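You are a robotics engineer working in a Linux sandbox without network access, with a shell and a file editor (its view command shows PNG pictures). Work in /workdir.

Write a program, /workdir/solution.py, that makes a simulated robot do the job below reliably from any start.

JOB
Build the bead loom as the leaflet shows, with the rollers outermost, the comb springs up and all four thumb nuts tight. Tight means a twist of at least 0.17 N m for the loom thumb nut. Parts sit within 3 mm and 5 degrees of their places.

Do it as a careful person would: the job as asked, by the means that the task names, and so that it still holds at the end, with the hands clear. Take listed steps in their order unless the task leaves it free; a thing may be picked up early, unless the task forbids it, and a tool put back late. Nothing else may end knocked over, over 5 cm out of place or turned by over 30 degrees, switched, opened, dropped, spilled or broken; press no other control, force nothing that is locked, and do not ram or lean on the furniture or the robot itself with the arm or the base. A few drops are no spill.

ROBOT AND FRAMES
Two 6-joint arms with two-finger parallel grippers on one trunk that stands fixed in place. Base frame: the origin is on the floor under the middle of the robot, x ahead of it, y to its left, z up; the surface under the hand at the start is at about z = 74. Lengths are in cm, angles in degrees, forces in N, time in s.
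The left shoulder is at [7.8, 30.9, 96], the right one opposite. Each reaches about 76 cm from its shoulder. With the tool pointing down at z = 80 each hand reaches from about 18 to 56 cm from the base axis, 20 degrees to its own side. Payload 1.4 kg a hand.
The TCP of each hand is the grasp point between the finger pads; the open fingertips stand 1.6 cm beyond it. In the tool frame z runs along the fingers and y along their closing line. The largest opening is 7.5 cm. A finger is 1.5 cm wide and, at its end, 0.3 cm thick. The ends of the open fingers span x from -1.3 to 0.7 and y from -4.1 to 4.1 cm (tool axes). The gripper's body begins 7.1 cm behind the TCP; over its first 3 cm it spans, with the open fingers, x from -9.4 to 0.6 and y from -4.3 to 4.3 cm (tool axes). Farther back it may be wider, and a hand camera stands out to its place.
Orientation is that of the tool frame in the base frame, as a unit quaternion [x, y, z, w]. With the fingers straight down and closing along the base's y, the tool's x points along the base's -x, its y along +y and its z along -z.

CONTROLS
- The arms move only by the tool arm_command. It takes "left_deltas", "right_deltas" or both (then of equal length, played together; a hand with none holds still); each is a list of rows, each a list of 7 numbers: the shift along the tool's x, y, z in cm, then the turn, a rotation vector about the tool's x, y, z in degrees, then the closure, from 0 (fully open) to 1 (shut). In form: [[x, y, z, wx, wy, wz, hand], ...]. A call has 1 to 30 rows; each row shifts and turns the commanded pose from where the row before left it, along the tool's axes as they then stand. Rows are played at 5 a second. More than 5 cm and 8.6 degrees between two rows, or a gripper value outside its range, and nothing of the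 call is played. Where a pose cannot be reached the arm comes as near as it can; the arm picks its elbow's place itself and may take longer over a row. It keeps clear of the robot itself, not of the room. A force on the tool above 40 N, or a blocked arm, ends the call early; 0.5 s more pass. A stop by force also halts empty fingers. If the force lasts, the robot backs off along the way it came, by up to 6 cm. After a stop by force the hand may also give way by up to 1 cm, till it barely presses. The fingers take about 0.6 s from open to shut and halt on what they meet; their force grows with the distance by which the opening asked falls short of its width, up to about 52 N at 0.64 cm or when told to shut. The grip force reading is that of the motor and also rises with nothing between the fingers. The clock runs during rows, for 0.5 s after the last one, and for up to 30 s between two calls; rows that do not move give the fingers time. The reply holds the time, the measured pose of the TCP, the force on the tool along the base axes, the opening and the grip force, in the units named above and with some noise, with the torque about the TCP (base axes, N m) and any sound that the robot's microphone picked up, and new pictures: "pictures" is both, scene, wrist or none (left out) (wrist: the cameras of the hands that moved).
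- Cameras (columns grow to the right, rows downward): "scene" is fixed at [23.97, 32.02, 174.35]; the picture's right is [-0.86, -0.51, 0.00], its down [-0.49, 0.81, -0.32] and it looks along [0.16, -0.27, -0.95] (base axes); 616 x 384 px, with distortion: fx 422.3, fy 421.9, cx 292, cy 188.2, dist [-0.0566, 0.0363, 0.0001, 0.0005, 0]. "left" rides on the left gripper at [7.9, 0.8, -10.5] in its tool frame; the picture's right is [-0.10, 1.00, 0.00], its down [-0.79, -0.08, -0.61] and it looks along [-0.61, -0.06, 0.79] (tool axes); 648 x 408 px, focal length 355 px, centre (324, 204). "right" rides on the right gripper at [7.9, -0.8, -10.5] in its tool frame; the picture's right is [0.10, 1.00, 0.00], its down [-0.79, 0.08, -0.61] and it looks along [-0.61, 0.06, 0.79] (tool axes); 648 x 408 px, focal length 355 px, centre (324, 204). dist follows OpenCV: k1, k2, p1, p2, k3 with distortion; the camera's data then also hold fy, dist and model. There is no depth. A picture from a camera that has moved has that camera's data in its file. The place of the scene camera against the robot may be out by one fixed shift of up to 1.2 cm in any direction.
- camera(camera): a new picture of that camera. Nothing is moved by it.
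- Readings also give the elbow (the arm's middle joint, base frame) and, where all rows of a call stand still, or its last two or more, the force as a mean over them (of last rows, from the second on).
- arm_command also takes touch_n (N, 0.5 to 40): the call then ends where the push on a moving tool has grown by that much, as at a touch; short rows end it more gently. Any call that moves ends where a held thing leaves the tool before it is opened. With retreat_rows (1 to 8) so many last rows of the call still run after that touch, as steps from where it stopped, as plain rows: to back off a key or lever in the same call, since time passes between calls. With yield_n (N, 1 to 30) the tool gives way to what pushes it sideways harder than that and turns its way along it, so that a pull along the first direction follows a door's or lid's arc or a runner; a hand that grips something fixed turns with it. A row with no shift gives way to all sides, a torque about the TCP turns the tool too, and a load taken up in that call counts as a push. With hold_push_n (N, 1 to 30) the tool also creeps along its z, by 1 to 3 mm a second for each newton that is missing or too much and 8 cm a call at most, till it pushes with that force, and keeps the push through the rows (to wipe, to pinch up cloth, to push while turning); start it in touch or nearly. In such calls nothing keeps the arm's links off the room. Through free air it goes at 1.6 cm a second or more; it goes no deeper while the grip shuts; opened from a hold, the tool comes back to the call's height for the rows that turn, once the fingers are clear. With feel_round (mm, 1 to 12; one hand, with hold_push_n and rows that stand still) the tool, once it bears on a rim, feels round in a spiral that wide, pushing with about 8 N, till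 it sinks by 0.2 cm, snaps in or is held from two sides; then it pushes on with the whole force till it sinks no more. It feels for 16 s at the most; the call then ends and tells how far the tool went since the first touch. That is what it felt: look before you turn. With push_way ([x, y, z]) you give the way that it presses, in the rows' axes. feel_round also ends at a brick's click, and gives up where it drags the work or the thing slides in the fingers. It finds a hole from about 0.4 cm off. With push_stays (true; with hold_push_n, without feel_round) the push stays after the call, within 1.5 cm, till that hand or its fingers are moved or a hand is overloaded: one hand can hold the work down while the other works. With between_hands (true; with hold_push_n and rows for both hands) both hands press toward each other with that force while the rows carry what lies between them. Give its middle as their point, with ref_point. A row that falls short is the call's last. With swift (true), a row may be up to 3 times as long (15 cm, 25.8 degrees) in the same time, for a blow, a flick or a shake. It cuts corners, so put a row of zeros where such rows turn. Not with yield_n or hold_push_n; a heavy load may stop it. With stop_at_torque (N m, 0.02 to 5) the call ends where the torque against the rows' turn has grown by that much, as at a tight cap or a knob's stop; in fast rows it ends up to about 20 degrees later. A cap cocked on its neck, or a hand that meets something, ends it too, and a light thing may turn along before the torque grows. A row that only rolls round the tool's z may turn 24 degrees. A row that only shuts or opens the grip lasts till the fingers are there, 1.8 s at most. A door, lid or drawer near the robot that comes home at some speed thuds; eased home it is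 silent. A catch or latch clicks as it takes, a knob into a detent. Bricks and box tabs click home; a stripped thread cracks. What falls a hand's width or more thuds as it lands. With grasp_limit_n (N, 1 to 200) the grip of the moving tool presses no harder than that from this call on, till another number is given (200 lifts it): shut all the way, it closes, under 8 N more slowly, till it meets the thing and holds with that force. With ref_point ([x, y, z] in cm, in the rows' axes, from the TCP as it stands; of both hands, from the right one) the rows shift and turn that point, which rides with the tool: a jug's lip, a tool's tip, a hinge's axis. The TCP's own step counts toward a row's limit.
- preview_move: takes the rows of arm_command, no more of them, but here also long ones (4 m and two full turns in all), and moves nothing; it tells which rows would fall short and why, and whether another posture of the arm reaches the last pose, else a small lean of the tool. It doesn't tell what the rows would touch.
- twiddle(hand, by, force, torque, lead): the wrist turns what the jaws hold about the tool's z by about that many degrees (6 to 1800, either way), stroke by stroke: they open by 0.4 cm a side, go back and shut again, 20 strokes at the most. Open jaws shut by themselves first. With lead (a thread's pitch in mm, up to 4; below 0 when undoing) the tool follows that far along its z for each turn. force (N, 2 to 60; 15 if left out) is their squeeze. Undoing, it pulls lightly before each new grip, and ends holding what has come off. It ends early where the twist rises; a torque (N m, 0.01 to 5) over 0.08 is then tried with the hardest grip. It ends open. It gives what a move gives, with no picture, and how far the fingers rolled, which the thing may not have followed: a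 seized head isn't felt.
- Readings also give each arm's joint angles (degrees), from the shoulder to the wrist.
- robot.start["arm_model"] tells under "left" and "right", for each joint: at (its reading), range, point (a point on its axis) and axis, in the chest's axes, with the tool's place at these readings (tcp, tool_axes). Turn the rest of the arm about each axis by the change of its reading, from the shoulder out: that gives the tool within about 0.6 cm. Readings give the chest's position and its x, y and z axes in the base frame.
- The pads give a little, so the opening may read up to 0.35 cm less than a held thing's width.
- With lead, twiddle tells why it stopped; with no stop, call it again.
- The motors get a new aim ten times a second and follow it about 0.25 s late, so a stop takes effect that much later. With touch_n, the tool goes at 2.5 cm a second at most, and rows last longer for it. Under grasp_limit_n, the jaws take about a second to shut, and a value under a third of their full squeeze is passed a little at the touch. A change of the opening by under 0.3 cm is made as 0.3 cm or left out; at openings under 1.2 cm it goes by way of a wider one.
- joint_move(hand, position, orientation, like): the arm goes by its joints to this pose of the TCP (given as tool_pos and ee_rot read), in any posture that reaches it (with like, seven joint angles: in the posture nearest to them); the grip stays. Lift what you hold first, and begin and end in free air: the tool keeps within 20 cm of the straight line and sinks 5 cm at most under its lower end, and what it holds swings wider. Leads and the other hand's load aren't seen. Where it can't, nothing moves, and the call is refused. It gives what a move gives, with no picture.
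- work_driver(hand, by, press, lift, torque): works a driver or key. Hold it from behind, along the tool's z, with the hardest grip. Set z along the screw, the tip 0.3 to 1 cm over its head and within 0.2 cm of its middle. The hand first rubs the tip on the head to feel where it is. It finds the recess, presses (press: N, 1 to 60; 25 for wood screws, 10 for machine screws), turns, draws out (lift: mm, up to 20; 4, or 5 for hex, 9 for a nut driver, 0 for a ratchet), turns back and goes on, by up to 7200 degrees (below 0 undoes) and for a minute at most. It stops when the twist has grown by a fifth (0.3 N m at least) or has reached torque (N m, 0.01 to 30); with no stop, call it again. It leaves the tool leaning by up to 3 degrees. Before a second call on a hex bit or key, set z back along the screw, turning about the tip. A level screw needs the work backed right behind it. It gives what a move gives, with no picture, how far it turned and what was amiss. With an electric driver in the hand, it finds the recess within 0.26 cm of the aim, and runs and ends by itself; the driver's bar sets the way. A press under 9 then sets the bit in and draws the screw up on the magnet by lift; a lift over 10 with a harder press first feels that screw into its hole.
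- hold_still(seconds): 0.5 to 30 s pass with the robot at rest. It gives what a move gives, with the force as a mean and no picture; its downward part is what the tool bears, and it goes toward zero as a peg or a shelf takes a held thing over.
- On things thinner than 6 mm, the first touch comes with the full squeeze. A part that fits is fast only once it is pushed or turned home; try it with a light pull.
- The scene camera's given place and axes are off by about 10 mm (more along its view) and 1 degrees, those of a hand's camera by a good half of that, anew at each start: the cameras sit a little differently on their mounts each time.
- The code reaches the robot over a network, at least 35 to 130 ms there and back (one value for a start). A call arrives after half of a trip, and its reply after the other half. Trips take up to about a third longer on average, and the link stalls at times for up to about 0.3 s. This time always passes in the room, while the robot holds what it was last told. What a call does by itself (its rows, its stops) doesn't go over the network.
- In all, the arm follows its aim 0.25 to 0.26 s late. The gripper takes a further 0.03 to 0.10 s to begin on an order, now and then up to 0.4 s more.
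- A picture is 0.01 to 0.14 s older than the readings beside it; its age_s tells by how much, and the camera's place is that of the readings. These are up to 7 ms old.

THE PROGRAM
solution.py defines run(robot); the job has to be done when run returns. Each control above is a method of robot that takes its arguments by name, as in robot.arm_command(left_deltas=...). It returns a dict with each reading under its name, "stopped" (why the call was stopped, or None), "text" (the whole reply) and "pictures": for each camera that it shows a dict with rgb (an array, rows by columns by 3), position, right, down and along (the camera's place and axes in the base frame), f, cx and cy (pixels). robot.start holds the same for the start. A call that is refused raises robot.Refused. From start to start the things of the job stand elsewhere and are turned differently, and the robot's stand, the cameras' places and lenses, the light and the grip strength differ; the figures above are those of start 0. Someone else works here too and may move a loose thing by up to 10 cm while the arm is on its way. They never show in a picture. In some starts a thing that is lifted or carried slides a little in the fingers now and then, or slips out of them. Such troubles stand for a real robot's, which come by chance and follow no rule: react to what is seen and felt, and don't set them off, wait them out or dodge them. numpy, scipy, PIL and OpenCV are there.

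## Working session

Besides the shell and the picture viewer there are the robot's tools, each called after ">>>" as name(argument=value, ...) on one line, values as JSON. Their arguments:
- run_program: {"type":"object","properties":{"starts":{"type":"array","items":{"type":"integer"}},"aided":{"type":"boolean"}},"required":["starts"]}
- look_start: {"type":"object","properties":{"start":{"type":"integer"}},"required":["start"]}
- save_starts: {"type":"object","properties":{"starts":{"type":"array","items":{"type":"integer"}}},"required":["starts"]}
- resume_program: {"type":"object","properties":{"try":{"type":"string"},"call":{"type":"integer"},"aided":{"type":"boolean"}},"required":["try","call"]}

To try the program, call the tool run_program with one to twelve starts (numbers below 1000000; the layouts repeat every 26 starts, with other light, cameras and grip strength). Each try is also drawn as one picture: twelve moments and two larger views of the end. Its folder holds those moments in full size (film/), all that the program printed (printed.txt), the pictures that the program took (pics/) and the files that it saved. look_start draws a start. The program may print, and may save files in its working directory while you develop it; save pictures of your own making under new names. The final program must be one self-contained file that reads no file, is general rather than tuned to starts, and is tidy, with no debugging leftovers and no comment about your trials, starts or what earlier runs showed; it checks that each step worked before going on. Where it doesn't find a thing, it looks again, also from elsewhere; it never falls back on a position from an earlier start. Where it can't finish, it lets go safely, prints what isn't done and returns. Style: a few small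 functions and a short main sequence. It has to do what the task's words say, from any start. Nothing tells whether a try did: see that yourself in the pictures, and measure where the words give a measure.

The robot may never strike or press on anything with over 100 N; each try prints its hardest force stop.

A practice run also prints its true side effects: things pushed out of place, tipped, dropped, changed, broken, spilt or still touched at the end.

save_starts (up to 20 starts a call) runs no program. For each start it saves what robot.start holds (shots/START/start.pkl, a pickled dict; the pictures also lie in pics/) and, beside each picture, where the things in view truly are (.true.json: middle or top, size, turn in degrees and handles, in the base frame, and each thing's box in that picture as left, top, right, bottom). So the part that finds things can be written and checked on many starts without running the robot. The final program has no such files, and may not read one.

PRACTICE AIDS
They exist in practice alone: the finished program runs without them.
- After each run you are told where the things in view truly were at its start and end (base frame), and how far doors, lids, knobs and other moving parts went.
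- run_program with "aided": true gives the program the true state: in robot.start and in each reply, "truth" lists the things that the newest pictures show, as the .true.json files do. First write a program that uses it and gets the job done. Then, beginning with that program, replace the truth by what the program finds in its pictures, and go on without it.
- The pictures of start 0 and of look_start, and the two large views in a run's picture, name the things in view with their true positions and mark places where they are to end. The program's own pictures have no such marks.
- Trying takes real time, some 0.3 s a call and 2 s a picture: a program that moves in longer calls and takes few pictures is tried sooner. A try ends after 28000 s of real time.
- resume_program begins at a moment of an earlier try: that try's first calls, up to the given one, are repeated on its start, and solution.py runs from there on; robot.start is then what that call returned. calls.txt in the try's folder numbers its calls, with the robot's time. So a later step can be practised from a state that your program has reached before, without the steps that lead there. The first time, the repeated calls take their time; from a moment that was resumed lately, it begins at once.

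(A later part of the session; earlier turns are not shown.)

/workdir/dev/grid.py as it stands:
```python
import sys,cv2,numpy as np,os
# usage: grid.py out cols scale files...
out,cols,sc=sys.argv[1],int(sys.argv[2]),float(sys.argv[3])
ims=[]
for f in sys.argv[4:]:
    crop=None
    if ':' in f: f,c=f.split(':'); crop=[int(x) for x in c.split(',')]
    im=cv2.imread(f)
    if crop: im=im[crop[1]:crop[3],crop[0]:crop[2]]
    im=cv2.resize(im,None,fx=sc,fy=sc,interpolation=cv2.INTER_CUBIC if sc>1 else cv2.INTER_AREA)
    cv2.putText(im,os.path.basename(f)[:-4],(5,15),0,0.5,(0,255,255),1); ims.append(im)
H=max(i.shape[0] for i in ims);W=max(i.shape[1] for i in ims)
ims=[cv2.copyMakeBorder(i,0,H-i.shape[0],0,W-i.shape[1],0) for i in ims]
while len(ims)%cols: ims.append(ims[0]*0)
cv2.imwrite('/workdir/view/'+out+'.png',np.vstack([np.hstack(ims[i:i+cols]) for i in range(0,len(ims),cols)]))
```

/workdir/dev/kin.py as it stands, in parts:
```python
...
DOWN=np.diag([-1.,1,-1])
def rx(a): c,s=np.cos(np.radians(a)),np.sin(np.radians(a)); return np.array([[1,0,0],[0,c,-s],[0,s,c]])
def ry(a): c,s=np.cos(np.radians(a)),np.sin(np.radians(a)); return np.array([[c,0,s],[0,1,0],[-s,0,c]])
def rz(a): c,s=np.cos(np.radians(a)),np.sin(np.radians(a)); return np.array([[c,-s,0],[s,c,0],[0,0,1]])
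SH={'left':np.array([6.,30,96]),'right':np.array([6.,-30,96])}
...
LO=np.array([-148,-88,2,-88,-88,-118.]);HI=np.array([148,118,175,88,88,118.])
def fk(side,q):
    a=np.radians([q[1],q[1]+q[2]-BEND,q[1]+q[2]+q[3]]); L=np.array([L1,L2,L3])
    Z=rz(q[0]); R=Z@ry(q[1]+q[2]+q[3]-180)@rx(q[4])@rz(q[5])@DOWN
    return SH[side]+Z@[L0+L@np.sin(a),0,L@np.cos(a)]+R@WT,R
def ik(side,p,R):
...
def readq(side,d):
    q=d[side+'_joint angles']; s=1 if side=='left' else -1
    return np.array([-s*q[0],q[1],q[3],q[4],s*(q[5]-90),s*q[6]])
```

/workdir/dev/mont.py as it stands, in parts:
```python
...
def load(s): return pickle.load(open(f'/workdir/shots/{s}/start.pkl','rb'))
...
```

```bash
cd /workdir; head -n 75 runs/005_start0/printed.txt | cut -c1-200 | sed 's/ q \[.*dp/ dp/'; tail -n 8 runs/005_start0/calls.txt
```

```text
every row is in reach
left hand would fall short: row 2 (row 2: joint 4 at its end (1 is at the shoulder); short by 37.6 cm and 0.0 degrees; no clear posture reaches the last pose from here)
time: 1.4
left_tool_pos: [43.08, 19.82, 88.16]
left_ee_rot: [0.03, 1.0, -0.001, -0.01]
left_contact_force: [-3.0, 0.3, 0.0]
left_wrist_torque: [0.03, 0.02, -0.03]
left_finger_gap: 7.49
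left_grasp_force: 0.0
left_joint angles: [14.0, 38.5, 0.0, 75.6, 67.0, 89.7, 10.6]
left_elbow: [23.9, 25.5, 116.71]
right_tool_pos: [31.79, -23.57, 95.95]
right_ee_rot: [-0.003, 1.0, 0.006, 0.006]
right_contact_force: [0.7, 0.4, 0.8]
right_wrist_torque: [-0.02, 0.04, 0.04]
right_finger_gap: 7.49
right_grasp_force: 0.0
right_joint angles: [11.7, 7.4, 0.0, 101.2, 70.6, 89.4, 11.4]
right_elbow: [11.3, -28.89, 122.21]
chest position: [0.0, 0.01, 96.0]
chest axes: [[1.0, -0.0001, 0.0], [0.0001, 1.0, 0.0], [0.0, 0.0, 1.0]]
jm q-qc [-0.73 -0.85  1.27  0.68 -0.36 -2.71] dp [-0.92 -0.18  0.16] F [-3.   0.3  0. ] [0.03, 0.02, -0.03]
still q-qc [-0.32 -0.84  0.93  0.64 -0.4  -0.94] dp [-0.68 -0.11  0.27] F [-2.3  1.2 -0.7] [-0.01, 0.06, 0.0]
j0 3 q-qc [-0.06 -0.76  0.77  0.39 -0.31 -0.88] dp [-0.46  0.02  0.25] F [-3.   0.3 -0.6] [0.01, 0.04, -0.03]
j0 0 q-qc [ 0.15 -0.78  0.78  0.39 -0.32 -0.95] dp [-0.43  0.18  0.26] F [-1.9  0.8 -1. ] [-0.01, 0.03, -0.06]
j0 -3 q-qc [-0.   -0.83  0.84  0.38 -0.34 -0.78] dp [-0.46  0.1   0.27] F [-0.7  0.2 -0.2] [-0.04, 0.02, -0.05]
j0 0 q-qc [-0.43 -0.75  0.76  0.39 -0.33 -0.72] dp [-0.52 -0.22  0.25] F [-1.9 -0.8 -0.9] [0.0, 0.01, -0.01]
j1 3 q-qc [-0.46 -1.41  0.88  0.28 -0.29 -0.7 ] dp [-0.42 -0.25  0.64] F [-2.4  0.2  0.4] [-0.02, 0.04, -0.03]
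j1 0 q-qc [-0.42  1.57  0.68  0.5  -0.29 -0.73] dp [-0.86 -0.12 -1.2 ] F [-1.  -0.4 -1.8] [-0.04, 0.03, -0.02]
j1 -3 q-qc [-0.35  1.63  0.75  0.3  -0.39 -0.79] dp [-0.75 -0.13 -1.31] F [ 2.7 -1.2 -0.2] [0.02, 0.04, -0.03]
j1 0 q-qc [-0.37 -1.12  0.6   0.44 -0.33 -0.78] dp [-0.41 -0.2   0.55] F [-1.9  0.8 -0.7] [-0.03, 0.03, -0.02]
j2 3 q-qc [-0.39 -1.14 -1.35  0.49 -0.23 -0.76] dp [ 0.55 -0.41  1.23] F [0.3 0.9 0.8] [0.0, -0.02, -0.04]
j2 0 q-qc [-0.37 -1.18  1.15  0.31 -0.3  -0.78] dp [-0.61 -0.14  0.38] F [-3.2  0.7 -0.1] [-0.03, 0.01, -0.05]
j2 -3 q-qc [-0.37 -1.16  1.1   0.28 -0.29 -0.66] dp [-0.58 -0.16  0.38] F [-3.   0.1  0.5] [0.0, -0.01, -0.02]
j2 0 q-qc [-0.37 -1.11 -0.61  0.37 -0.27 -0.66] dp [ 0.2  -0.34  0.98] F [ 0.  -1.1  1.2] [-0.01, 0.03, -0.02]
j3 3 q-qc [-0.35 -1.16 -0.53 -0.67 -0.27 -0.68] dp [ 0.59 -0.41  0.86] F [-2.1  0.   0. ] [0.0, -0.03, -0.01]
j3 0 q-qc [-0.32 -1.19 -0.49  0.9  -0.29 -0.71] dp [-0.06 -0.24  1.02] F [0.4 0.1 1.4] [0.01, 0.01, 0.0]
j3 -3 q-qc [-0.31 -1.08 -0.61  1.08 -0.34 -0.59] dp [-0.09 -0.26  1.02] F [-0.1  0.   0. ] [0.01, 0.05, -0.01]
j3 0 q-qc [-0.32 -1.01 -0.71 -0.59 -0.29 -0.71] dp [ 0.63 -0.41  0.89] F [-0.8 -0.6 -0.6] [-0.01, -0.04, -0.06]
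j4 3 q-qc [-0.32 -1.06 -0.59 -0.46 -0.98 -0.63] dp [ 0.49 -0.59  0.89] F [-0.1  0.  -0.1] [-0.06, -0.04, -0.02]
j4 0 q-qc [-0.26 -1.12 -0.43 -0.6   0.85 -0.68] dp [ 0.61 -0.02  0.84] F [-0.8 -0.4  0.4] [0.0, -0.01, -0.01]
j4 -3 q-qc [-0.28 -1.11 -0.45 -0.58  0.91 -0.6 ] dp [ 0.6  -0.02  0.82] F [-0.9 -0.1  0.6] [0.07, 0.01, -0.06]
j4 0 q-qc [-0.31 -1.04 -0.51 -0.52 -0.81 -0.59] dp [ 0.48 -0.53  0.85] F [-0.2  0.   0.4] [-0.04, -0.01, -0.04]
j5 3 q-qc [-0.25 -1.01 -0.53 -0.46 -0.9  -0.78] dp [ 0.46 -0.5   0.85] F [-1.1  0.5 -0.6] [-0.05, -0.03, -0.04]
j5 0 q-qc [-0.24 -1.02 -0.48 -0.5  -0.93  0.71] dp [ 0.46 -0.61  0.83] F [-1.8  0.5  0.4] [0.0, -0.02, 0.02]
j5 -3 q-qc [-0.22 -1.06 -0.38 -0.64 -0.95  0.83] dp [ 0.47 -0.62  0.81] F [ 0.7 -0.4  0.3] [0.02, -0.03, 0.03]
j5 0 q-qc [-0.21 -0.97 -0.49 -0.52 -0.96 -1.03] dp [ 0.47 -0.47  0.8 ] F [-1.9  0.2  0.8] [-0.04, -0.02, -0.03]
all 3 q-qc [-0.28 -1.02 -1.25 -0.71 -0.84 -1.13] dp [ 1.02 -0.53  0.91] F [ 0.3 -0.7  1.1] [-0.02, -0.07, -0.04]
all 2.5 q-qc [ 0.03 -0.61 -0.67  0.03 -0.41 -0.44] dp [ 0.41 -0.15  0.58] F [-0.5 -0.6  0.7] [-0.03, 0.02, -0.01]
all 2 q-qc [ 0.34 -0.   -0.38  0.63  0.07  0.13] dp [-0.01  0.24  0.19] F [0.5 0.4 0.1] [-0.03, 0.01, -0.02]
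all 1.5 q-qc [0.47 0.33 0.36 0.69 0.41 0.53] dp [-0.42  0.48 -0.25] F [ 1.  -0.3 -0.6] [0.02, 0.05, 0.01]
all 1 q-qc [0.6  0.97 0.54 1.11 0.85 0.7 ] dp [-0.73  0.76 -0.68] F [-0.4 -0.3 -0.8] [0.03, 0.0, 0.01]
all 0.5 q-qc [0.47 1.32 1.22 0.98 1.23 1.24] dp [-1.05  0.83 -1.16] F [-0.8 -0.2 -0.1] [0.05, 0.0, 0.01]
all 0 q-qc [0.42 1.89 1.1  1.09 1.25 1.11] dp [-1.11  0.84 -1.51] F [ 1.5  1.1 -1.5] [0.02, 0.04, 0.01]
all -0.25 q-qc [0.53 1.95 1.16 0.63 0.95 0.9 ] dp [-0.95  0.81 -1.63] F [ 0.9  0.4 -1. ] [0.02, 0.0, 0.04]
all -0.5 q-qc [0.51 2.04 1.18 0.77 1.08 1.08] dp [-1.02  0.84 -1.7 ] F [ 0.3  0.  -1.5] [0.01, 0.0, 0.03]
all -0.75 q-qc [0.52 2.39 0.73 1.05 0.88 0.98] dp [-0.95  0.79 -1.76] F [ 0.  -0.7 -1.9] [-0.01, -0.01, 0.06]
all -1 q-qc [0.56 2.54 0.62 1.14 1.04 0.87] dp [-0.93  0.87 -1.85] F [ 0.7  0.4 -2.8] [0.06, 0.0, -0.01]
all -1.25 q-qc [0.68 2.44 0.84 1.09 0.87 0.78] dp [-0.97  0.94 -1.87] F [ 0.8  0.3 -1.3] [0.06, 0.0, 0.03]
all -1.5 q-qc [0.33 2.54 0.53 1.2  1.08 0.95] dp [-0.92  0.73 -1.85] F [ 0.8  0.4 -0.1] [0.02, 0.01, 0.01]
all -1.75 q-qc [0.56 2.52 0.73 1.17 1.24 1.11] dp [-0.92  0.94 -1.94] F [-0.6  0.2 -1.1] [0.05, 0.0, 0.06]
all -2 q-qc [0.61 2.34 0.87 1.14 0.98 1.  ] dp [-0.95  0.92 -1.89] F [ 0.2  0.  -1.6] [0.04, 0.0, 0.01]
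all -2.25 q-qc [0.68 2.42 0.78 1.21 0.8  0.87] dp [-0.92  0.93 -1.92] F [ 2.  -0.7 -1.5] [0.03, 0.03, 0.04]
all -2.5 q-qc [0.51 1.96 0.79 1.07 0.91 0.99] dp [-0.83  0.81 -1.64] F [ 0.1 -0.1 -0.7] [0.02, 0.0, 0.05]
all -2.75 q-qc [0.49 1.92 1.09 0.94 1.07 1.06] dp [-0.89  0.86 -1.76] F [ 1.4 -0.6 -1. ] [0.04, 0.06, 0.03]
all -3 q-qc [0.53 2.14 0.63 1.16 1.04 1.2 ] dp [-0.76  0.84 -1.74] F [ 0.9  0.7 -1.6] [0.01, -0.01, 0.06]
held q-qc [0.38 2.12 0.46 1.23 1.07 1.11] dp [-0.74  0.74 -1.66] F [ 1.2  0.4 -0.7] [0.05, 0.03, 0.01]
held q-qc [0.34 1.92 0.4  1.1  0.93 1.05] dp [-0.66  0.65 -1.5 ] F [ 1.  -0.1 -1.4] [0.02, 0.07, 0.0]
rand q-qc [ 0.22  1.97  0.35 -0.68 -1.47  1.02] dp [-0.07 -0.33 -1.55] F [ 0.8 -0.7 -1. ] [-0.05, -0.03, 0.0]
dither 21 t 66.1 q-qc [ 0.03  0.38 -0.01  0.21 -0.02 -0.15] dp [-0.13  0.06 -0.23] F [ 1.3 -0.9  0.2] [0.02, 0.01, -0.02]
rand q-qc [ 0.4   1.49 -0.7   1.39  1.09 -1.26] dp [-0.21  0.77 -0.7 ] F [ 2.5 -0.7  0.8] [0.07, 0.03, -0.05]
dither 20 t 71.7 q-qc [ 0.05 -0.05  0.56 -0.18 -0.08 -0.28] dp [-0.19  0.08 -0.18] F [-0.9 -0.2 -0.2] [-0.01, -0.01, -0.03]
rand q-qc [-0.43 -0.38  0.08  1.69  1.36 -0.97] dp [-0.71  0.27  0.16] F [-1.9 -0.2 -1.3] [0.04, 0.03, -0.03]
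dither 21 t 77.6 q-qc [ 0.06  0.1  -0.17  0.27 -0.16 -0.18] dp [-0.04  0.02  0.02] F [-0.6 -0.7 -0.5] [0.0, 0.0, -0.04]
48 50.0 s hold_still
49 60.6 s hold_still
50 61.3 s arm_command
51 66.1 s arm_command
52 67.1 s arm_command
53 71.7 s arm_command
54 72.9 s arm_command
55 77.6 s arm_command
```

```bash
cd /workdir; cat > dev/arm1.py <<'E'
import pickle,time
np.set_printoptions(precision=2, suppress=True, linewidth=200)
def ori(yaw=0,pitch=0,roll=0): return rz(yaw)@ry(-pitch)@rx(roll)@DOWN
def ok(q,m=2): return q is not None and (q>LO+m).all() and (q<HI-m).all() and q[2]>18
LOG=open('log.txt','w')
def log(*a): print(*a,file=LOG,flush=True)
class Arm:
    def __init__(s,robot,side):
        s.r=robot; s.side=side; s.take(robot.start); s.g=0.; s.sync(s.q)
    def sync(s,q):
        p,R=fk(s.side,q); s.take(s.r.joint_move(hand=s.side,position=list(p),orientation=list(Rot.from_matrix(R).as_quat()))); s.c=q.copy()
    def take(s,d):
        s.d=d; s.p=np.array(d[s.side+'_tool_pos'],float); s.R=Rot.from_quat(d[s.side+'_ee_rot']).as_matrix()
        s.f=np.array(d[s.side+'_contact_force']); s.gap=d[s.side+'_finger_gap']; s.q=ik(s.side,s.p,s.R)
    def rows(s,q,g=None,n=1):
        g=s.g if g is None else g
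        while True:
            P=[fk(s.side,s.c+(q-s.c)*i/n) for i in range(n+1)]
            out=np.array([[*(a[1].T@(b[0]-a[0])),*Rot.from_matrix(a[1].T@b[1]).as_rotvec(degrees=True),g] for a,b in zip(P,P[1:])])
            if np.linalg.norm(out[:,:3],axis=1).max()<4.9 and np.linalg.norm(out[:,3:6],axis=1).max()<8.5: break
            n+=1
        s.c=q.copy();s.g=g
        return out.tolist()
    def play(s,rows,**kw):
        for i in range(0,len(rows),30):
            d=s.r.arm_command(**{s.side+'_deltas':rows[i:i+30]},**kw); s.take(d)
            if d['stopped']: log('stopped',d['stopped']); break
        return d
    def go(s,p,R,g=None,n=1,still=0,**kw):
        q=ik(s.side,np.array(p,float),R); assert ok(q),(p,q)
        return s.play(s.rows(q,g,n)+[[0]*6+[s.g]]*still,**kw)
    def shot(s,tag=''):
        d=s.r.camera(camera=s.side)
        if s.side+'_tool_pos' in d: s.take(d)
        SHOTS.append(dict(tag=tag,side=s.side,pic=d['pictures'][s.side],p=s.p,R=s.R,q=s.q,c=s.c.copy(),gap=s.gap,truth=d.get('truth'),t=s.d['time'],qr=readq(s.side,s.d)))
        return d
SHOTS=[]
def dump(): pickle.dump(SHOTS,open('shots.pkl','wb'))
E
cat dev/kin.py dev/arm1.py > solution.py; cat >> solution.py <<'E'
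def run(robot):
    t0=time.time()
    tr=robot.start['truth']; tr=tr['things'] if isinstance(tr,dict) else tr
    b=np.array([t['centre'] for t in tr if t['name']=='loom base'][0])
    rng=np.random.default_rng(1)
    arms={s:Arm(robot,s) for s in SH}
    for side,sg in (('left',1),('right',-1)):
        arms[side].go([28,sg*42,98],ori(sg*20))
    for side,sg in (('left',1),('right',-1)):
        A=arms[side]; qs=[]
        while len(qs)<20:
            R=ori(rng.uniform(-130,100)*sg,rng.choice([0,0,rng.uniform(-25,35)]),rng.choice([0,rng.uniform(-15,15)]))
            tgt=b+[0,sg*rng.uniform(0,14),1]; dist=rng.uniform(22,36)
            p=tgt-R@(np.array([7.9,0,-10.5])+dist*np.array([-.7,0,.71]))
            q=ik(side,p,R)
            if ok(q,4) and p[2]>(86 if p[1]>25 else 82) and p[0]>26 and p[1]*sg>-10: qs.append(q)
        qs.sort(key=lambda q:q[5]*sg)
        for q in qs:
            p,R=fk(side,q)
            A.play(A.rows(q)+[[0]*7]*2); d=A.shot()
        for j in (0,4,5,3):
            for dq in (4,-4):
                e=np.eye(6)[j]*dq
                A.play(A.rows(q+e)+A.rows(q)+[[0]*7]*2); A.shot(f'j{j}')
        log(d['text'],time.time()-t0)
        A.go([35,sg*25,97],ori(0)); A.go([28,sg*42,98],ori(sg*20))
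    dump()
E
```

```text
(no output)
```

>>> run_program(starts=[0,3,6], aided=true)

```text
start 0: the program ran to its end; ended at 106 s after 120 calls; force stops 0; side effects: none; picture: runs/006_start0/film.png
truly, at the start (base frame, cm): loom base middle [47.3, 7.1, 75.1], turned -90.0 degrees; loom cheek middle [47.6, 34.6, 78.5], turned -69.0 degrees; saddle cap middle [61.5, 22.6, 74.7], turned -87.0 degrees; loom cheek middle [52.8, 36.6, 78.5], turned 111.0 degrees; saddle cap middle [60.7, 1.1, 74.7], turned -74.0 degrees; loom cheek middle [57.9, 38.5, 78.5], turned -69.0 degrees; saddle cap middle [63.3, -19.7, 74.7], turned 169.0 degrees; loom cheek middle [63.1, 40.5, 78.5], turned -69.0 degrees; saddle cap middle [61.1, -32.2, 74.7], turned 48.0 degrees; warp roller middle [42.3, -16.7, 75.9], turned -90.0 degrees; comb bar middle [42.3, -26.9, 75.9], turned -90.0 degrees; warp roller middle [42.3, -22.1, 75.9], turned -90.0 degrees; comb bar middle [42.3, -31.5, 75.9], turned -90.0 degrees; loom thumb nut middle [34.3, -37.8, 74.7], turned -52.0 degrees; loom thumb nut middle [58.8, -12.8, 74.7], turned -26.0 degrees; loom thumb nut middle [53.1, -36.3, 74.7], turned -46.0 degrees
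truly, at the end (base frame, cm): loom base middle [47.3, 7.1, 75.1], turned -90.0 degrees; loom cheek middle [47.6, 34.6, 78.5], turned -69.0 degrees; saddle cap middle [61.5, 22.6, 74.7], turned -87.0 degrees; loom cheek middle [52.8, 36.6, 78.5], turned 111.0 degrees; saddle cap middle [60.7, 1.1, 74.7], turned -74.0 degrees; loom cheek middle [57.9, 38.5, 78.5], turned -69.0 degrees; saddle cap middle [63.3, -19.7, 74.7], turned 169.0 degrees; loom cheek middle [63.1, 40.5, 78.5], turned -69.0 degrees; saddle cap middle [61.1, -32.2, 74.7], turned 48.0 degrees; warp roller middle [42.3, -16.7, 75.9], turned -90.0 degrees; comb bar middle [42.3, -26.9, 75.9], turned -90.0 degrees; warp roller middle [42.3, -22.1, 75.9], turned -90.0 degrees; comb bar middle [42.3, -31.5, 75.9], turned -90.0 degrees; loom thumb nut middle [34.3, -37.8, 74.7], turned -52.0 degrees; loom thumb nut middle [58.8, -12.8, 74.7], turned -26.0 degrees; loom thumb nut middle [53.1, -36.3, 74.7], turned -46.0 degrees

start 3: the program ran to its end; ended at 104 s after 120 calls; force stops 0; side effects: none; picture: runs/006_start3/film.png
truly, at the start (base frame, cm): loom base middle [36.7, 10.6, 75.1], turned -90.0 degrees; loom cheek middle [28.9, 39.5, 78.5], turned -84.0 degrees; saddle cap middle [48.1, 32.8, 74.7], turned 48.0 degrees; loom cheek middle [34.4, 40.1, 78.5], turned 96.0 degrees; saddle cap middle [51.4, 14.7, 74.7], turned -91.0 degrees; loom cheek middle [39.8, 40.7, 78.5], turned -84.0 degrees; saddle cap middle [51.7, 4.0, 74.7], turned -97.0 degrees; loom cheek middle [45.3, 41.3, 78.5], turned -84.0 degrees; saddle cap middle [52.2, -27.4, 74.7], turned 89.0 degrees; warp roller middle [46.8, -9.1, 75.2], turned -45.0 degrees; comb bar middle [45.1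, -25.6, 75.2], turned -37.0 degrees; warp roller middle [31.7, -18.6, 75.9], turned -90.0 degrees; comb bar middle [25.6, -33.6, 75.2], turned 42.0 degrees; loom thumb nut middle [49.3, -33.7, 74.7], turned 55.0 degrees; loom thumb nut middle [55.0, -17.7, 74.7], turned -113.0 degrees; loom thumb nut middle [50.5, -15.6, 74.7], turned -131.0 degrees
truly, at the end (base frame, cm): loom base middle [36.7, 10.6, 75.1], turned -90.0 degrees; loom cheek middle [28.9, 39.5, 78.5], turned -84.0 degrees; saddle cap middle [48.1, 32.8, 74.7], turned 48.0 degrees; loom cheek middle [34.4, 40.1, 78.5], turned 96.0 degrees; saddle cap middle [51.4, 14.7, 74.7], turned -91.0 degrees; loom cheek middle [39.8, 40.7, 78.5], turned -84.0 degrees; saddle cap middle [51.7, 4.0, 74.7], turned -97.0 degrees; loom cheek middle [45.3, 41.3, 78.5], turned -84.0 degrees; saddle cap middle [52.2, -27.4, 74.7], turned 89.0 degrees; warp roller middle [46.8, -9.1, 75.2], turned -45.0 degrees; comb bar middle [45.1, -25.6, 75.2], turned -37.0 degrees; warp roller middle [31.7, -18.6, 75.9], turned -90.0 degrees; comb bar middle [25.6, -33.6, 75.2], turned 42.0 degrees; loom thumb nut middle [49.3, -33.7, 74.7], turned 55.0 degrees; loom thumb nut middle [55.0, -17.7, 74.7], turned -113.0 degrees; loom thumb nut middle [50.5, -15.6, 74.7], turned -131.0 degrees

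start 6: the program ran to its end; ended at 107 s after 120 calls; force stops 0; side effects: none; picture: runs/006_start6/film.png
truly, at the start (base frame, cm): loom base middle [43.8, 3.5, 75.1], turned -90.0 degrees; loom cheek middle [35.0, 36.5, 78.5], turned -99.0 degrees; saddle cap middle [60.4, 29.4, 74.7], turned 73.0 degrees; loom cheek middle [40.4, 35.6, 78.5], turned 81.0 degrees; saddle cap middle [58.8, 11.8, 74.7], turned -77.0 degrees; loom cheek middle [45.8, 34.7, 78.5], turned -99.0 degrees; saddle cap middle [57.9, -6.6, 74.7], turned -67.0 degrees; loom cheek middle [51.2, 33.8, 78.5], turned -99.0 degrees; saddle cap middle [57.3, -31.3, 74.7], turned -4.0 degrees; warp roller middle [38.8, -20.3, 75.9], turned -90.0 degrees; comb bar middle [31.3, -29.3, 75.2], turned 170.0 degrees; warp roller middle [50.1, -41.0, 75.2], turned 38.0 degrees; comb bar middle [38.8, -35.1, 75.9], turned -90.0 degrees; loom thumb nut middle [31.4, -12.4, 74.7], turned -33.0 degrees; loom thumb nut middle [59.3, -18.0, 74.7], turned -158.0 degrees; loom thumb nut middle [52.2, -19.0, 74.7], turned 166.0 degrees
truly, at the end (base frame, cm): loom base middle [43.8, 3.5, 75.1], turned -90.0 degrees; loom cheek middle [35.0, 36.5, 78.5], turned -99.0 degrees; saddle cap middle [60.4, 29.4, 74.7], turned 73.0 degrees; loom cheek middle [40.4, 35.6, 78.5], turned 81.0 degrees; saddle cap middle [58.8, 11.8, 74.7], turned -77.0 degrees; loom cheek middle [45.8, 34.7, 78.5], turned -99.0 degrees; saddle cap middle [57.9, -6.6, 74.7], turned -67.0 degrees; loom cheek middle [51.2, 33.8, 78.5], turned -99.0 degrees; saddle cap middle [57.3, -31.3, 74.7], turned -4.0 degrees; warp roller middle [38.8, -20.3, 75.9], turned -90.0 degrees; comb bar middle [31.3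, -29.3, 75.2], turned 170.0 degrees; warp roller middle [50.1, -41.0, 75.2], turned 38.0 degrees; comb bar middle [38.8, -35.1, 75.9], turned -90.0 degrees; loom thumb nut middle [31.4, -12.4, 74.7], turned -33.0 degrees; loom thumb nut middle [59.3, -18.0, 74.7], turned -158.0 degrees; loom thumb nut middle [52.2, -19.0, 74.7], turned 166.0 degrees
```

```bash
cd /workdir; ls runs runs/*start6; cat runs/*_start6/log.txt
```

```text
runs:
002_start1
004_start0
005_start0
005_start3
006_start0
006_start3
006_start6

runs/006_start6:
calls.txt
film
film.png
log.txt
pics
printed.txt
shots.pkl
solution.py
taken 79.45310282707214
taken 159.09444952011108
```

```bash
cd /workdir; python3 dev/grid.py a 2 4 runs/004_start0/pics/008_left.png:140,50,320,150 runs/004_start0/pics/018_right.png:440,100,620,200 runs/004_start0/pics/024_right.png:260,100,440,200 runs/004_start0/pics/021_right.png:180,30,430,130; cd runs/006_start3/pics; python3 ../../../dev/grid.py b 4 0.7 $(ls *left.png | sed -n '2,21p' | awk 'NR%2==0') $(ls *right.png | sed -n '2,21p' | awk 'NR%3==0')
```

```text
(no output)
```

View /workdir/view/a.png

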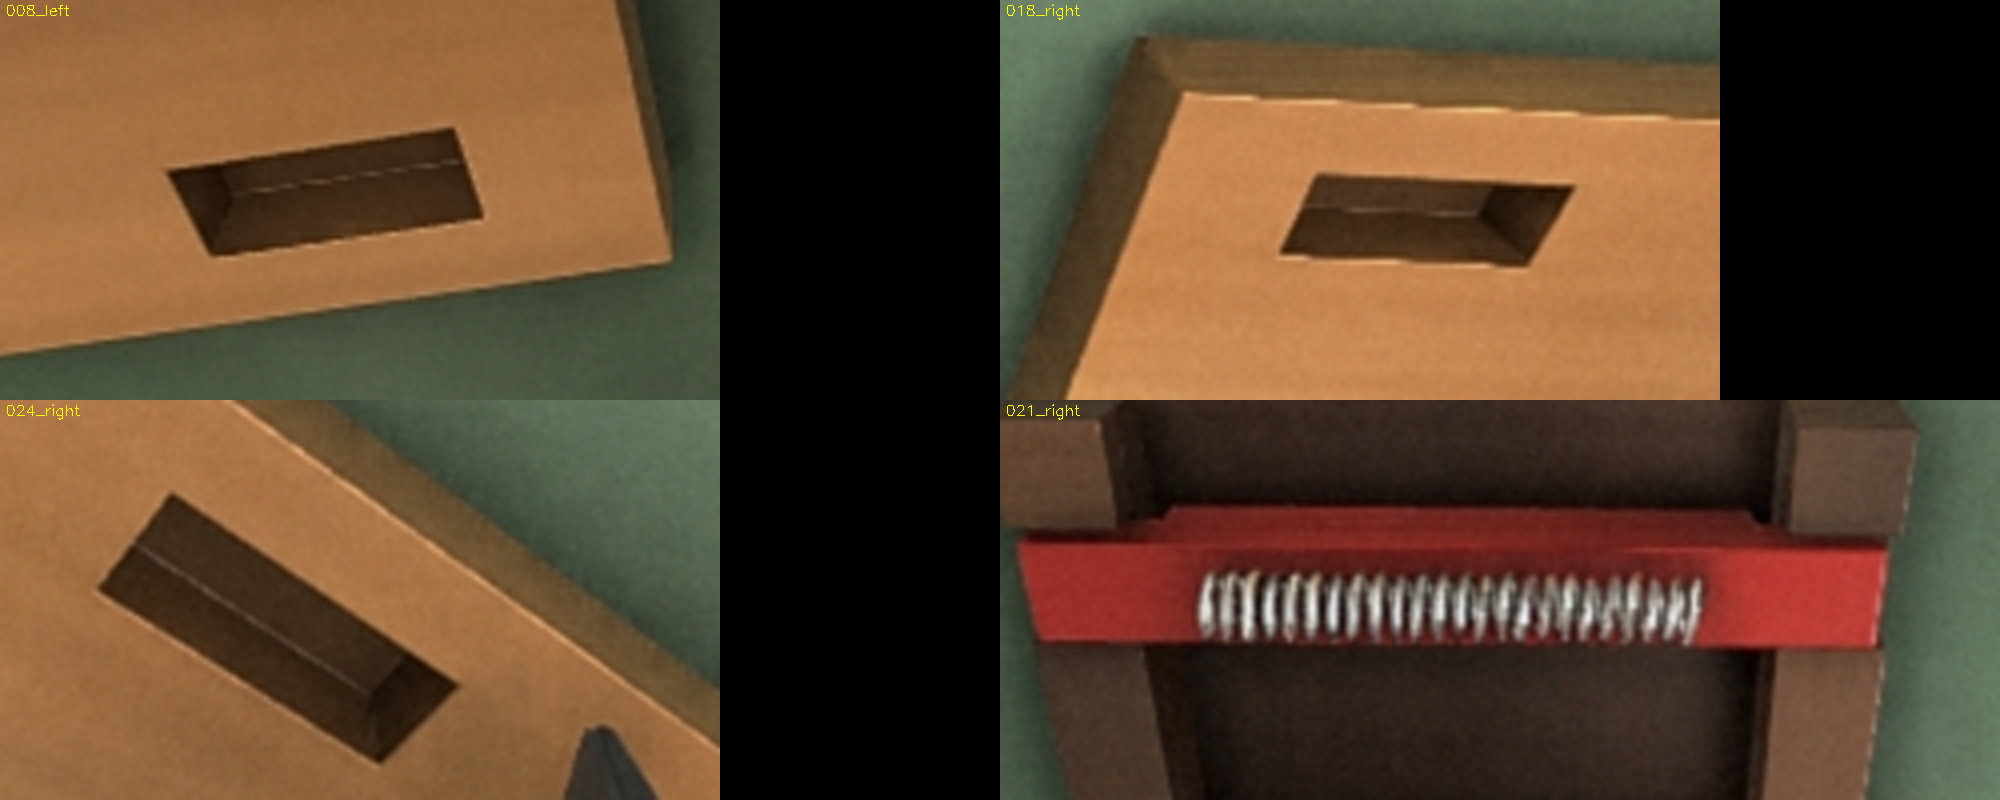

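View /workdir/view/b.png

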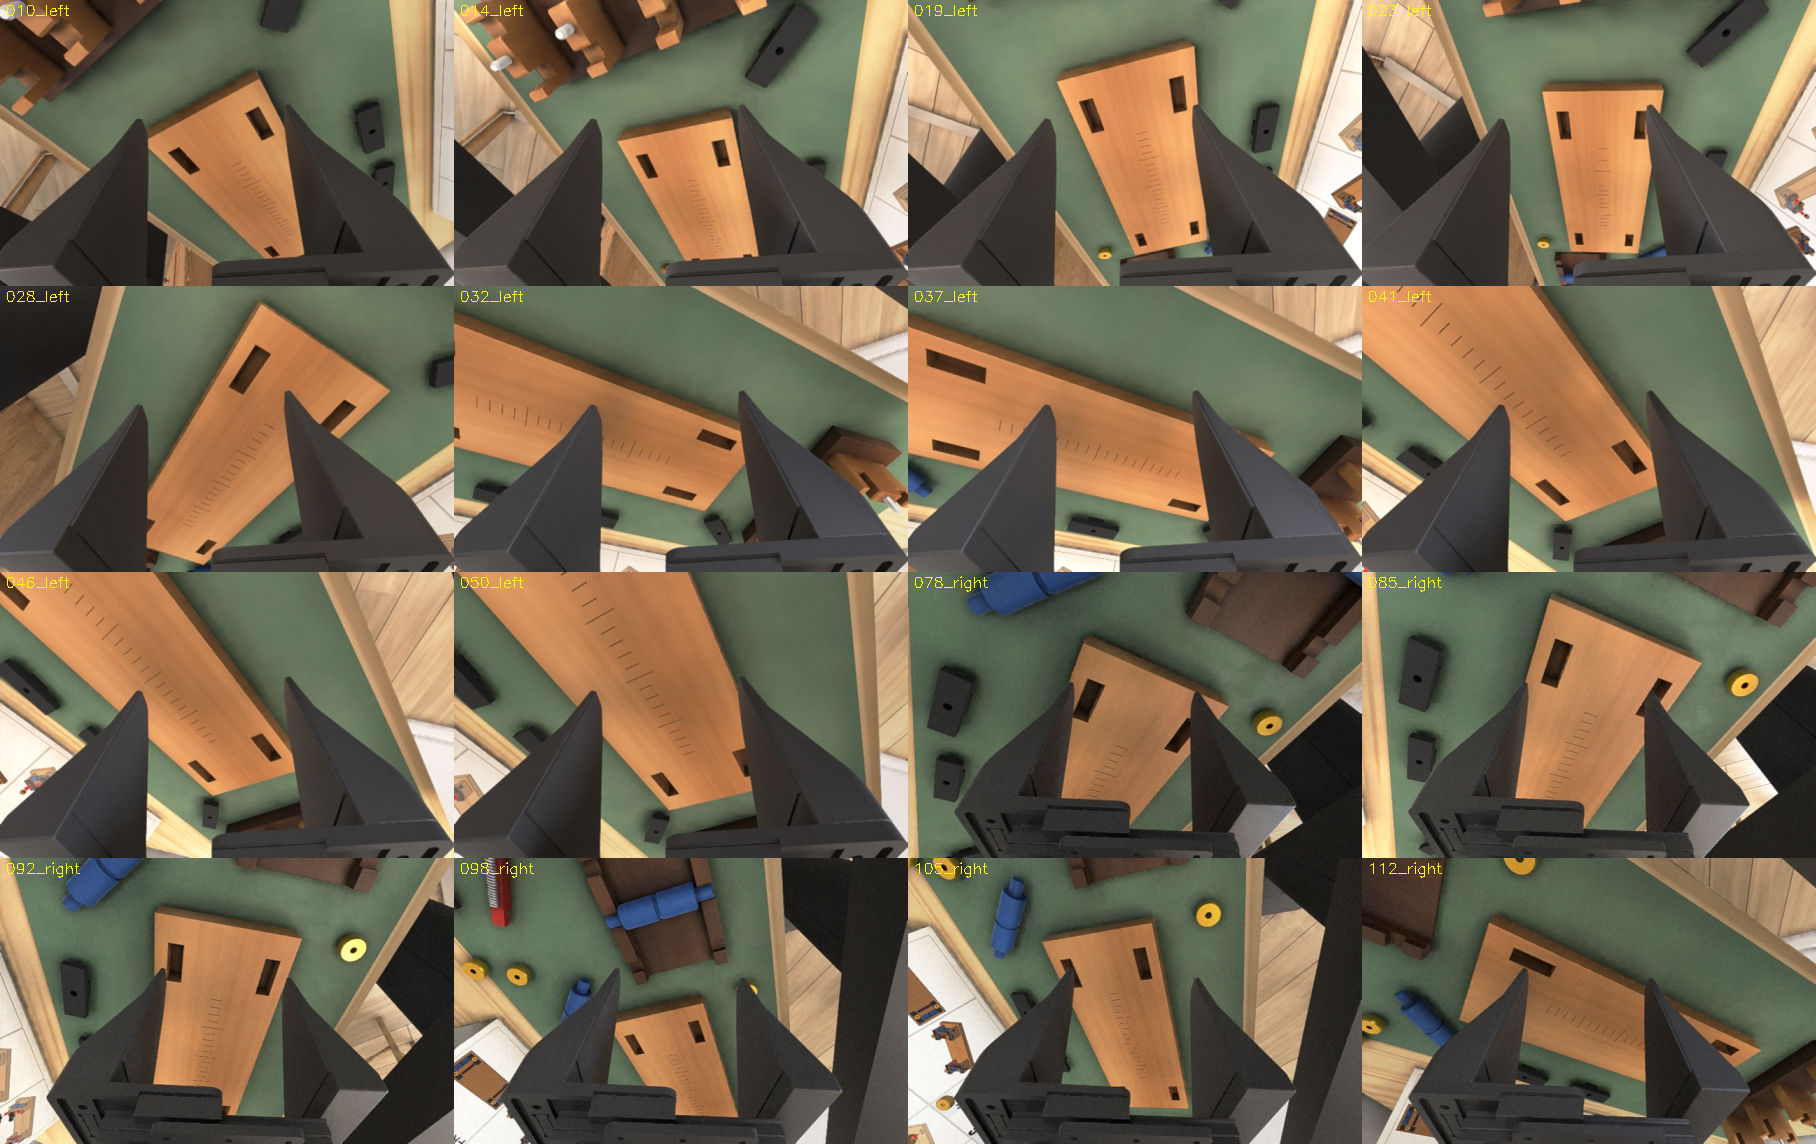

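```bash
cd /workdir; cat > dev/vis0.py <<'E'
import cv2,numpy as np,pickle
from scipy.spatial.transform import Rotation as Rot
from scipy.optimize import least_squares
from scipy.spatial import ConvexHull
from kin import *
np.set_printoptions(precision=2,suppress=True,linewidth=200)
def pose(R=np.eye(3),p=(0,0,0)):
    T=np.eye(4);T[:3,:3]=R;T[:3,3]=p;return T
def twist(x): return pose(Rot.from_rotvec(x[3:6],degrees=True).as_matrix(),x[:3])
def untwist(T): return np.r_[T[:3,3],Rot.from_matrix(T[:3,:3]).as_rotvec(degrees=True)]
inv=np.linalg.inv
def app(T,P): return P@T[:3,:3].T+T[:3,3]
def campose(pic): return pose(np.c_[pic['right'],pic['down'],pic['along']],pic['position'])
def proj(pic,P): return P[...,:2]/np.maximum(P[...,2:],.5)*pic['f']+[pic['cx']-.5,pic['cy']-.5]
def sample(img,uv):
    uv=uv.astype(np.float32); sh=uv.shape[:-1]; uv=uv.reshape(sh[0],-1,2)
    return cv2.remap(img,uv[...,0],uv[...,1],cv2.INTER_LINEAR,borderMode=cv2.BORDER_REPLICATE).reshape(sh+img.shape[2:])
def seg(a,b,n): 
    a,b=np.array(a,float),np.array(b,float); t=(np.arange(n)+.7)/(n+.4); return a+t[:,None]*(b-a),np.tile((b-a)/np.linalg.norm(b-a),(n,1))
def cat(L): return np.vstack([l[0] for l in L]),np.vstack([l[1] for l in L])
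def rect(cx,cy,hx,hy,z,nx,ny):
    c=[(cx-hx,cy-hy,z),(cx+hx,cy-hy,z),(cx+hx,cy+hy,z),(cx-hx,cy+hy,z)]
    return [seg(c[i],c[(i+1)%4],(nx,ny)[i%2]) for i in range(4)]
def normals(pic,T,P,D):
    uv=proj(pic,app(T,P)); t=proj(pic,app(T,P+.01*D))-uv; t/=np.linalg.norm(t,axis=1,keepdims=True)+1e-9
    return uv,np.c_[t[:,1],-t[:,0]]
def search(img,uv,n,reach,sig=None):
    s=np.arange(-reach-1,reach+1.1,.5); t=np.c_[-n[:,1],n[:,0]]
    pr=sum(sample(img,uv[:,None]+s[None,:,None]*n[:,None]+k*t[:,None]) for k in (-1.5,0,1.5))/3
    g=np.linalg.norm(pr[:,2:]-pr[:,:-2],axis=2); s=s[1:-1]
    pk=(g[:,1:-1]>=g[:,:-2])&(g[:,1:-1]>g[:,2:])
    sc=np.where(pk,g[:,1:-1],0)*np.exp(-.5*(s[1:-1]/(sig or reach))**2); k=sc.argmax(1)+1; i=np.arange(len(k))
    a,b,c=g[i,k-1],g[i,k],g[i,k+1]
    return s[k]+.25*(a-c)/np.minimum(a-2*b+c,-1e-6),np.where(sc.max(1)>0,b,0)
def draw(pic,uv,col=(0,255,255),im=None,sc=2):
    if im is None: im=cv2.resize(pic['rgb'][:,:,::-1].copy(),None,fx=sc,fy=sc,interpolation=cv2.INTER_CUBIC)
    for u,v in uv:
        if abs(u)<3000 and abs(v)<3000: cv2.circle(im,(int(((u+.5)*sc-.5)*16),int(((v+.5)*sc-.5)*16)),14,col,-1,cv2.LINE_AA,4)
    return im
E
cat > dev/cal1.py <<'E'
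import sys; sys.path.insert(0,'/workdir/dev')
from vis0 import *
def basepts(g):
    mx,my,hx,hy=g
    return cat(rect(0,0,6.4,17,2.2,26,68)+sum([rect(a*mx,b*my,hx,hy,2.2,4,10) for a in(-1,1) for b in (-1,1)],[]))
g=np.array([4.2,13,.75,2.05])
OUT={}
for st in (0,3,6):
    S=pickle.load(open(f'/workdir/runs/006_start{st}/shots.pkl','rb'))
    tr=[s['truth'] for s in S if s['truth']][0]; tr=tr['things'] if isinstance(tr,dict) else tr
    b=np.array([t['centre'] for t in tr if t['name']=='loom base'][0]); B=pose(p=b-[0,0,1.1])
    for side in SH:
        V=[s for s in S if s['side']==side]
        mx=np.percentile([s['pic']['rgb'].astype(int).std(2) for s in V[:20]],80,axis=0)
        fing=cv2.dilate(cv2.morphologyEx((mx<7).astype(np.uint8),cv2.MORPH_OPEN,np.ones((3,3))),np.ones((9,9)))
        for s in V:
            pic=s['pic']; hsv=cv2.cvtColor(cv2.GaussianBlur(pic['rgb'],(0,0),1),cv2.COLOR_RGB2HSV)
            m=((hsv[...,0]>7)&(hsv[...,0]<19)&(hsv[...,1]>95)&(hsv[...,2]>110)).astype(np.uint8)
            m=cv2.morphologyEx(m,cv2.MORPH_CLOSE,np.ones((3,3)))
            sdf=cv2.distanceTransform(1-m,cv2.DIST_L2,3)-cv2.distanceTransform(m|fing,cv2.DIST_L2,3)
            T0=inv(campose(pic))@B; P,D=basepts(g); best=None
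            def vis(uv): return (sample(fing,uv[:,None])[:,0]==0)&(uv[:,0]>3)&(uv[:,0]<644)&(uv[:,1]>3)&(uv[:,1]<404)
            img=cv2.GaussianBlur(pic['rgb'].astype(np.float32),(0,0),.7)
            for x0 in [(0,0),(3,0),(-3,0),(0,3),(0,-3)]:
                x=np.r_[0,0,0,x0,0.]
                for it in range(4):
                    k=vis(proj(pic,app(twist(x)@T0,P)))
                    x=least_squares(lambda x:np.r_[sample(sdf,proj(pic,app(twist(x)@T0,P[k]))[:,None])[:,0],x/[.3,.3,.3,1,1,1]],x,loss='cauchy',f_scale=(12,6,3,2)[it],diff_step=None,jac=lambda x:np.array([(np.r_[sample(sdf,proj(pic,app(twist(x+e)@T0,P[k]))[:,None])[:,0],(x+e)/[.3,.3,.3,1,1,1]]-np.r_[sample(sdf,proj(pic,app(twist(x-e)@T0,P[k]))[:,None])[:,0],(x-e)/[.3,.3,.3,1,1,1]])/.2 for e in np.eye(6)*.1]).T,max_nfev=10).x
                for reach in (6,4,3,2):
                    uv,n=normals(pic,twist(x)@T0,P,D); off,sg=search(img,uv,n,reach); k=vis(uv)&(sg>10); tg=uv+off[:,None]*n
                    f=lambda x:np.r_[((proj(pic,app(twist(x)@T0,P[k]))-tg[k])*n[k]).sum(1),x/[5,5,5,10,10,10]]
                    x=least_squares(f,x,loss='cauchy',f_scale=reach/4).x
                r=f(x)[:-6]; sc=(abs(r)<1).sum()/vis(uv).sum()
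                if best is None or sc>best[0]: best=(sc,x,k,tg,n,np.median(abs(r)))
                if sc>.9: break
            s['fit']=best; s['T']=twist(best[1])@T0; s['B']=B
        OUT[st,side]=V
        print(st,side,np.array([s['fit'][0] for s in V]),np.mean([s['fit'][5] for s in V]))
A=[s for V in OUT.values() for s in V if s['fit'][0]>.8 and not s['tag']][::2]
def f(z):
    P,D=basepts(z[:4]); r=[]
    for i,s in enumerate(A):
        sc,x,k,tg,n,_=s['fit']; r.append(((proj(s['pic'],app(twist(z[4+6*i:10+6*i])@s['T'],P[k]))-tg[k])*n[k]).sum(1))
    return np.concatenate(r)
r=least_squares(f,np.r_[g,np.zeros(6*len(A))],loss='cauchy',f_scale=.5,max_nfev=8); print(r.x[:4].round(3).tolist(),np.median(abs(r.fun)))
pickle.dump(OUT,open('/workdir/dev/cal1.pkl','wb'))
E
time python3 dev/cal1.py
```

```text
0 left [0.5  0.62 0.64 0.71 0.6  0.6  0.6  0.59 0.48 0.59 0.53 0.52 0.58 0.46 0.7  0.61 0.63 0.58 0.69 0.65 0.66 0.65 0.64 0.66 0.64 0.66 0.65 0.62] 0.13080123811478075
0 right [0.55 0.69 0.61 0.61 0.63 0.68 0.63 0.65 0.64 0.62 0.46 0.7  0.72 0.37 0.61 0.65 0.66 0.74 0.65 0.64 0.62 0.68 0.66 0.68 0.68 0.64 0.64 0.66] 0.15550608306307598
3 left [0.61 0.73 0.64 0.68 0.57 0.53 0.6  0.62 0.62 0.61 0.68 0.64 0.67 0.6  0.83 0.58 0.55 0.64 0.6  0.63 0.6  0.61 0.61 0.61 0.61 0.62 0.64 0.6 ] 0.08643886882020288
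3 right [0.65 0.72 0.55 0.55 0.72 0.67 0.63 0.66 0.64 0.75 0.62 0.6  0.63 0.66 0.68 0.66 0.63 0.76 0.71 0.62 0.61 0.61 0.6  0.64 0.65 0.65 0.61 0.64] 0.11502380729446092
6 left [0.55 0.69 0.65 0.66 0.64 0.69 0.63 0.63 0.75 0.66 0.65 0.67 0.61 0.64 0.65 0.59 0.8  0.63 0.63 0.66 0.67 0.64 0.69 0.67 0.68 0.66 0.61 0.65] 0.09884269517556328
6 right [0.59 0.69 0.75 0.56 0.64 0.63 0.67 0.61 0.62 0.65 0.7  0.61 0.78 0.58 0.6  0.68 0.65 0.59 0.65 0.64 0.65 0.65 0.64 0.64 0.64 0.65 0.61 0.65] 0.10578383218336315
[4.235, 12.974, 0.787, 2.081] 0.06889391452230016
real	0m51.096s
user	0m49.410s
sys	0m1.319s
```

```bash
cd /workdir; cat > dev/cal2.py <<'E'
import sys; sys.path.insert(0,'/workdir/dev')
from vis0 import *
def basepts(g):
    mx,my,hx,hy=g
    return cat(rect(0,0,6.4,17,2.2,26,68)+sum([rect(a*mx,b*my,hx,hy,2.2,4,10) for a in(-1,1) for b in (-1,1)],[]))
O=pickle.load(open('/workdir/dev/cal1.pkl','rb'))
ims=[]
for s in O[0,'left'][2:20:5]:
    P,D=basepts([4.2,13,.75,2.05]); ims.append(draw(s['pic'],proj(s['pic'],app(s['T'],P)),sc=1.5))
cv2.imwrite('/workdir/view/a.png',np.vstack([np.hstack(ims[:2]),np.hstack(ims[2:])]))
E
python3 dev/cal2.py
```

```text
(no output)
```

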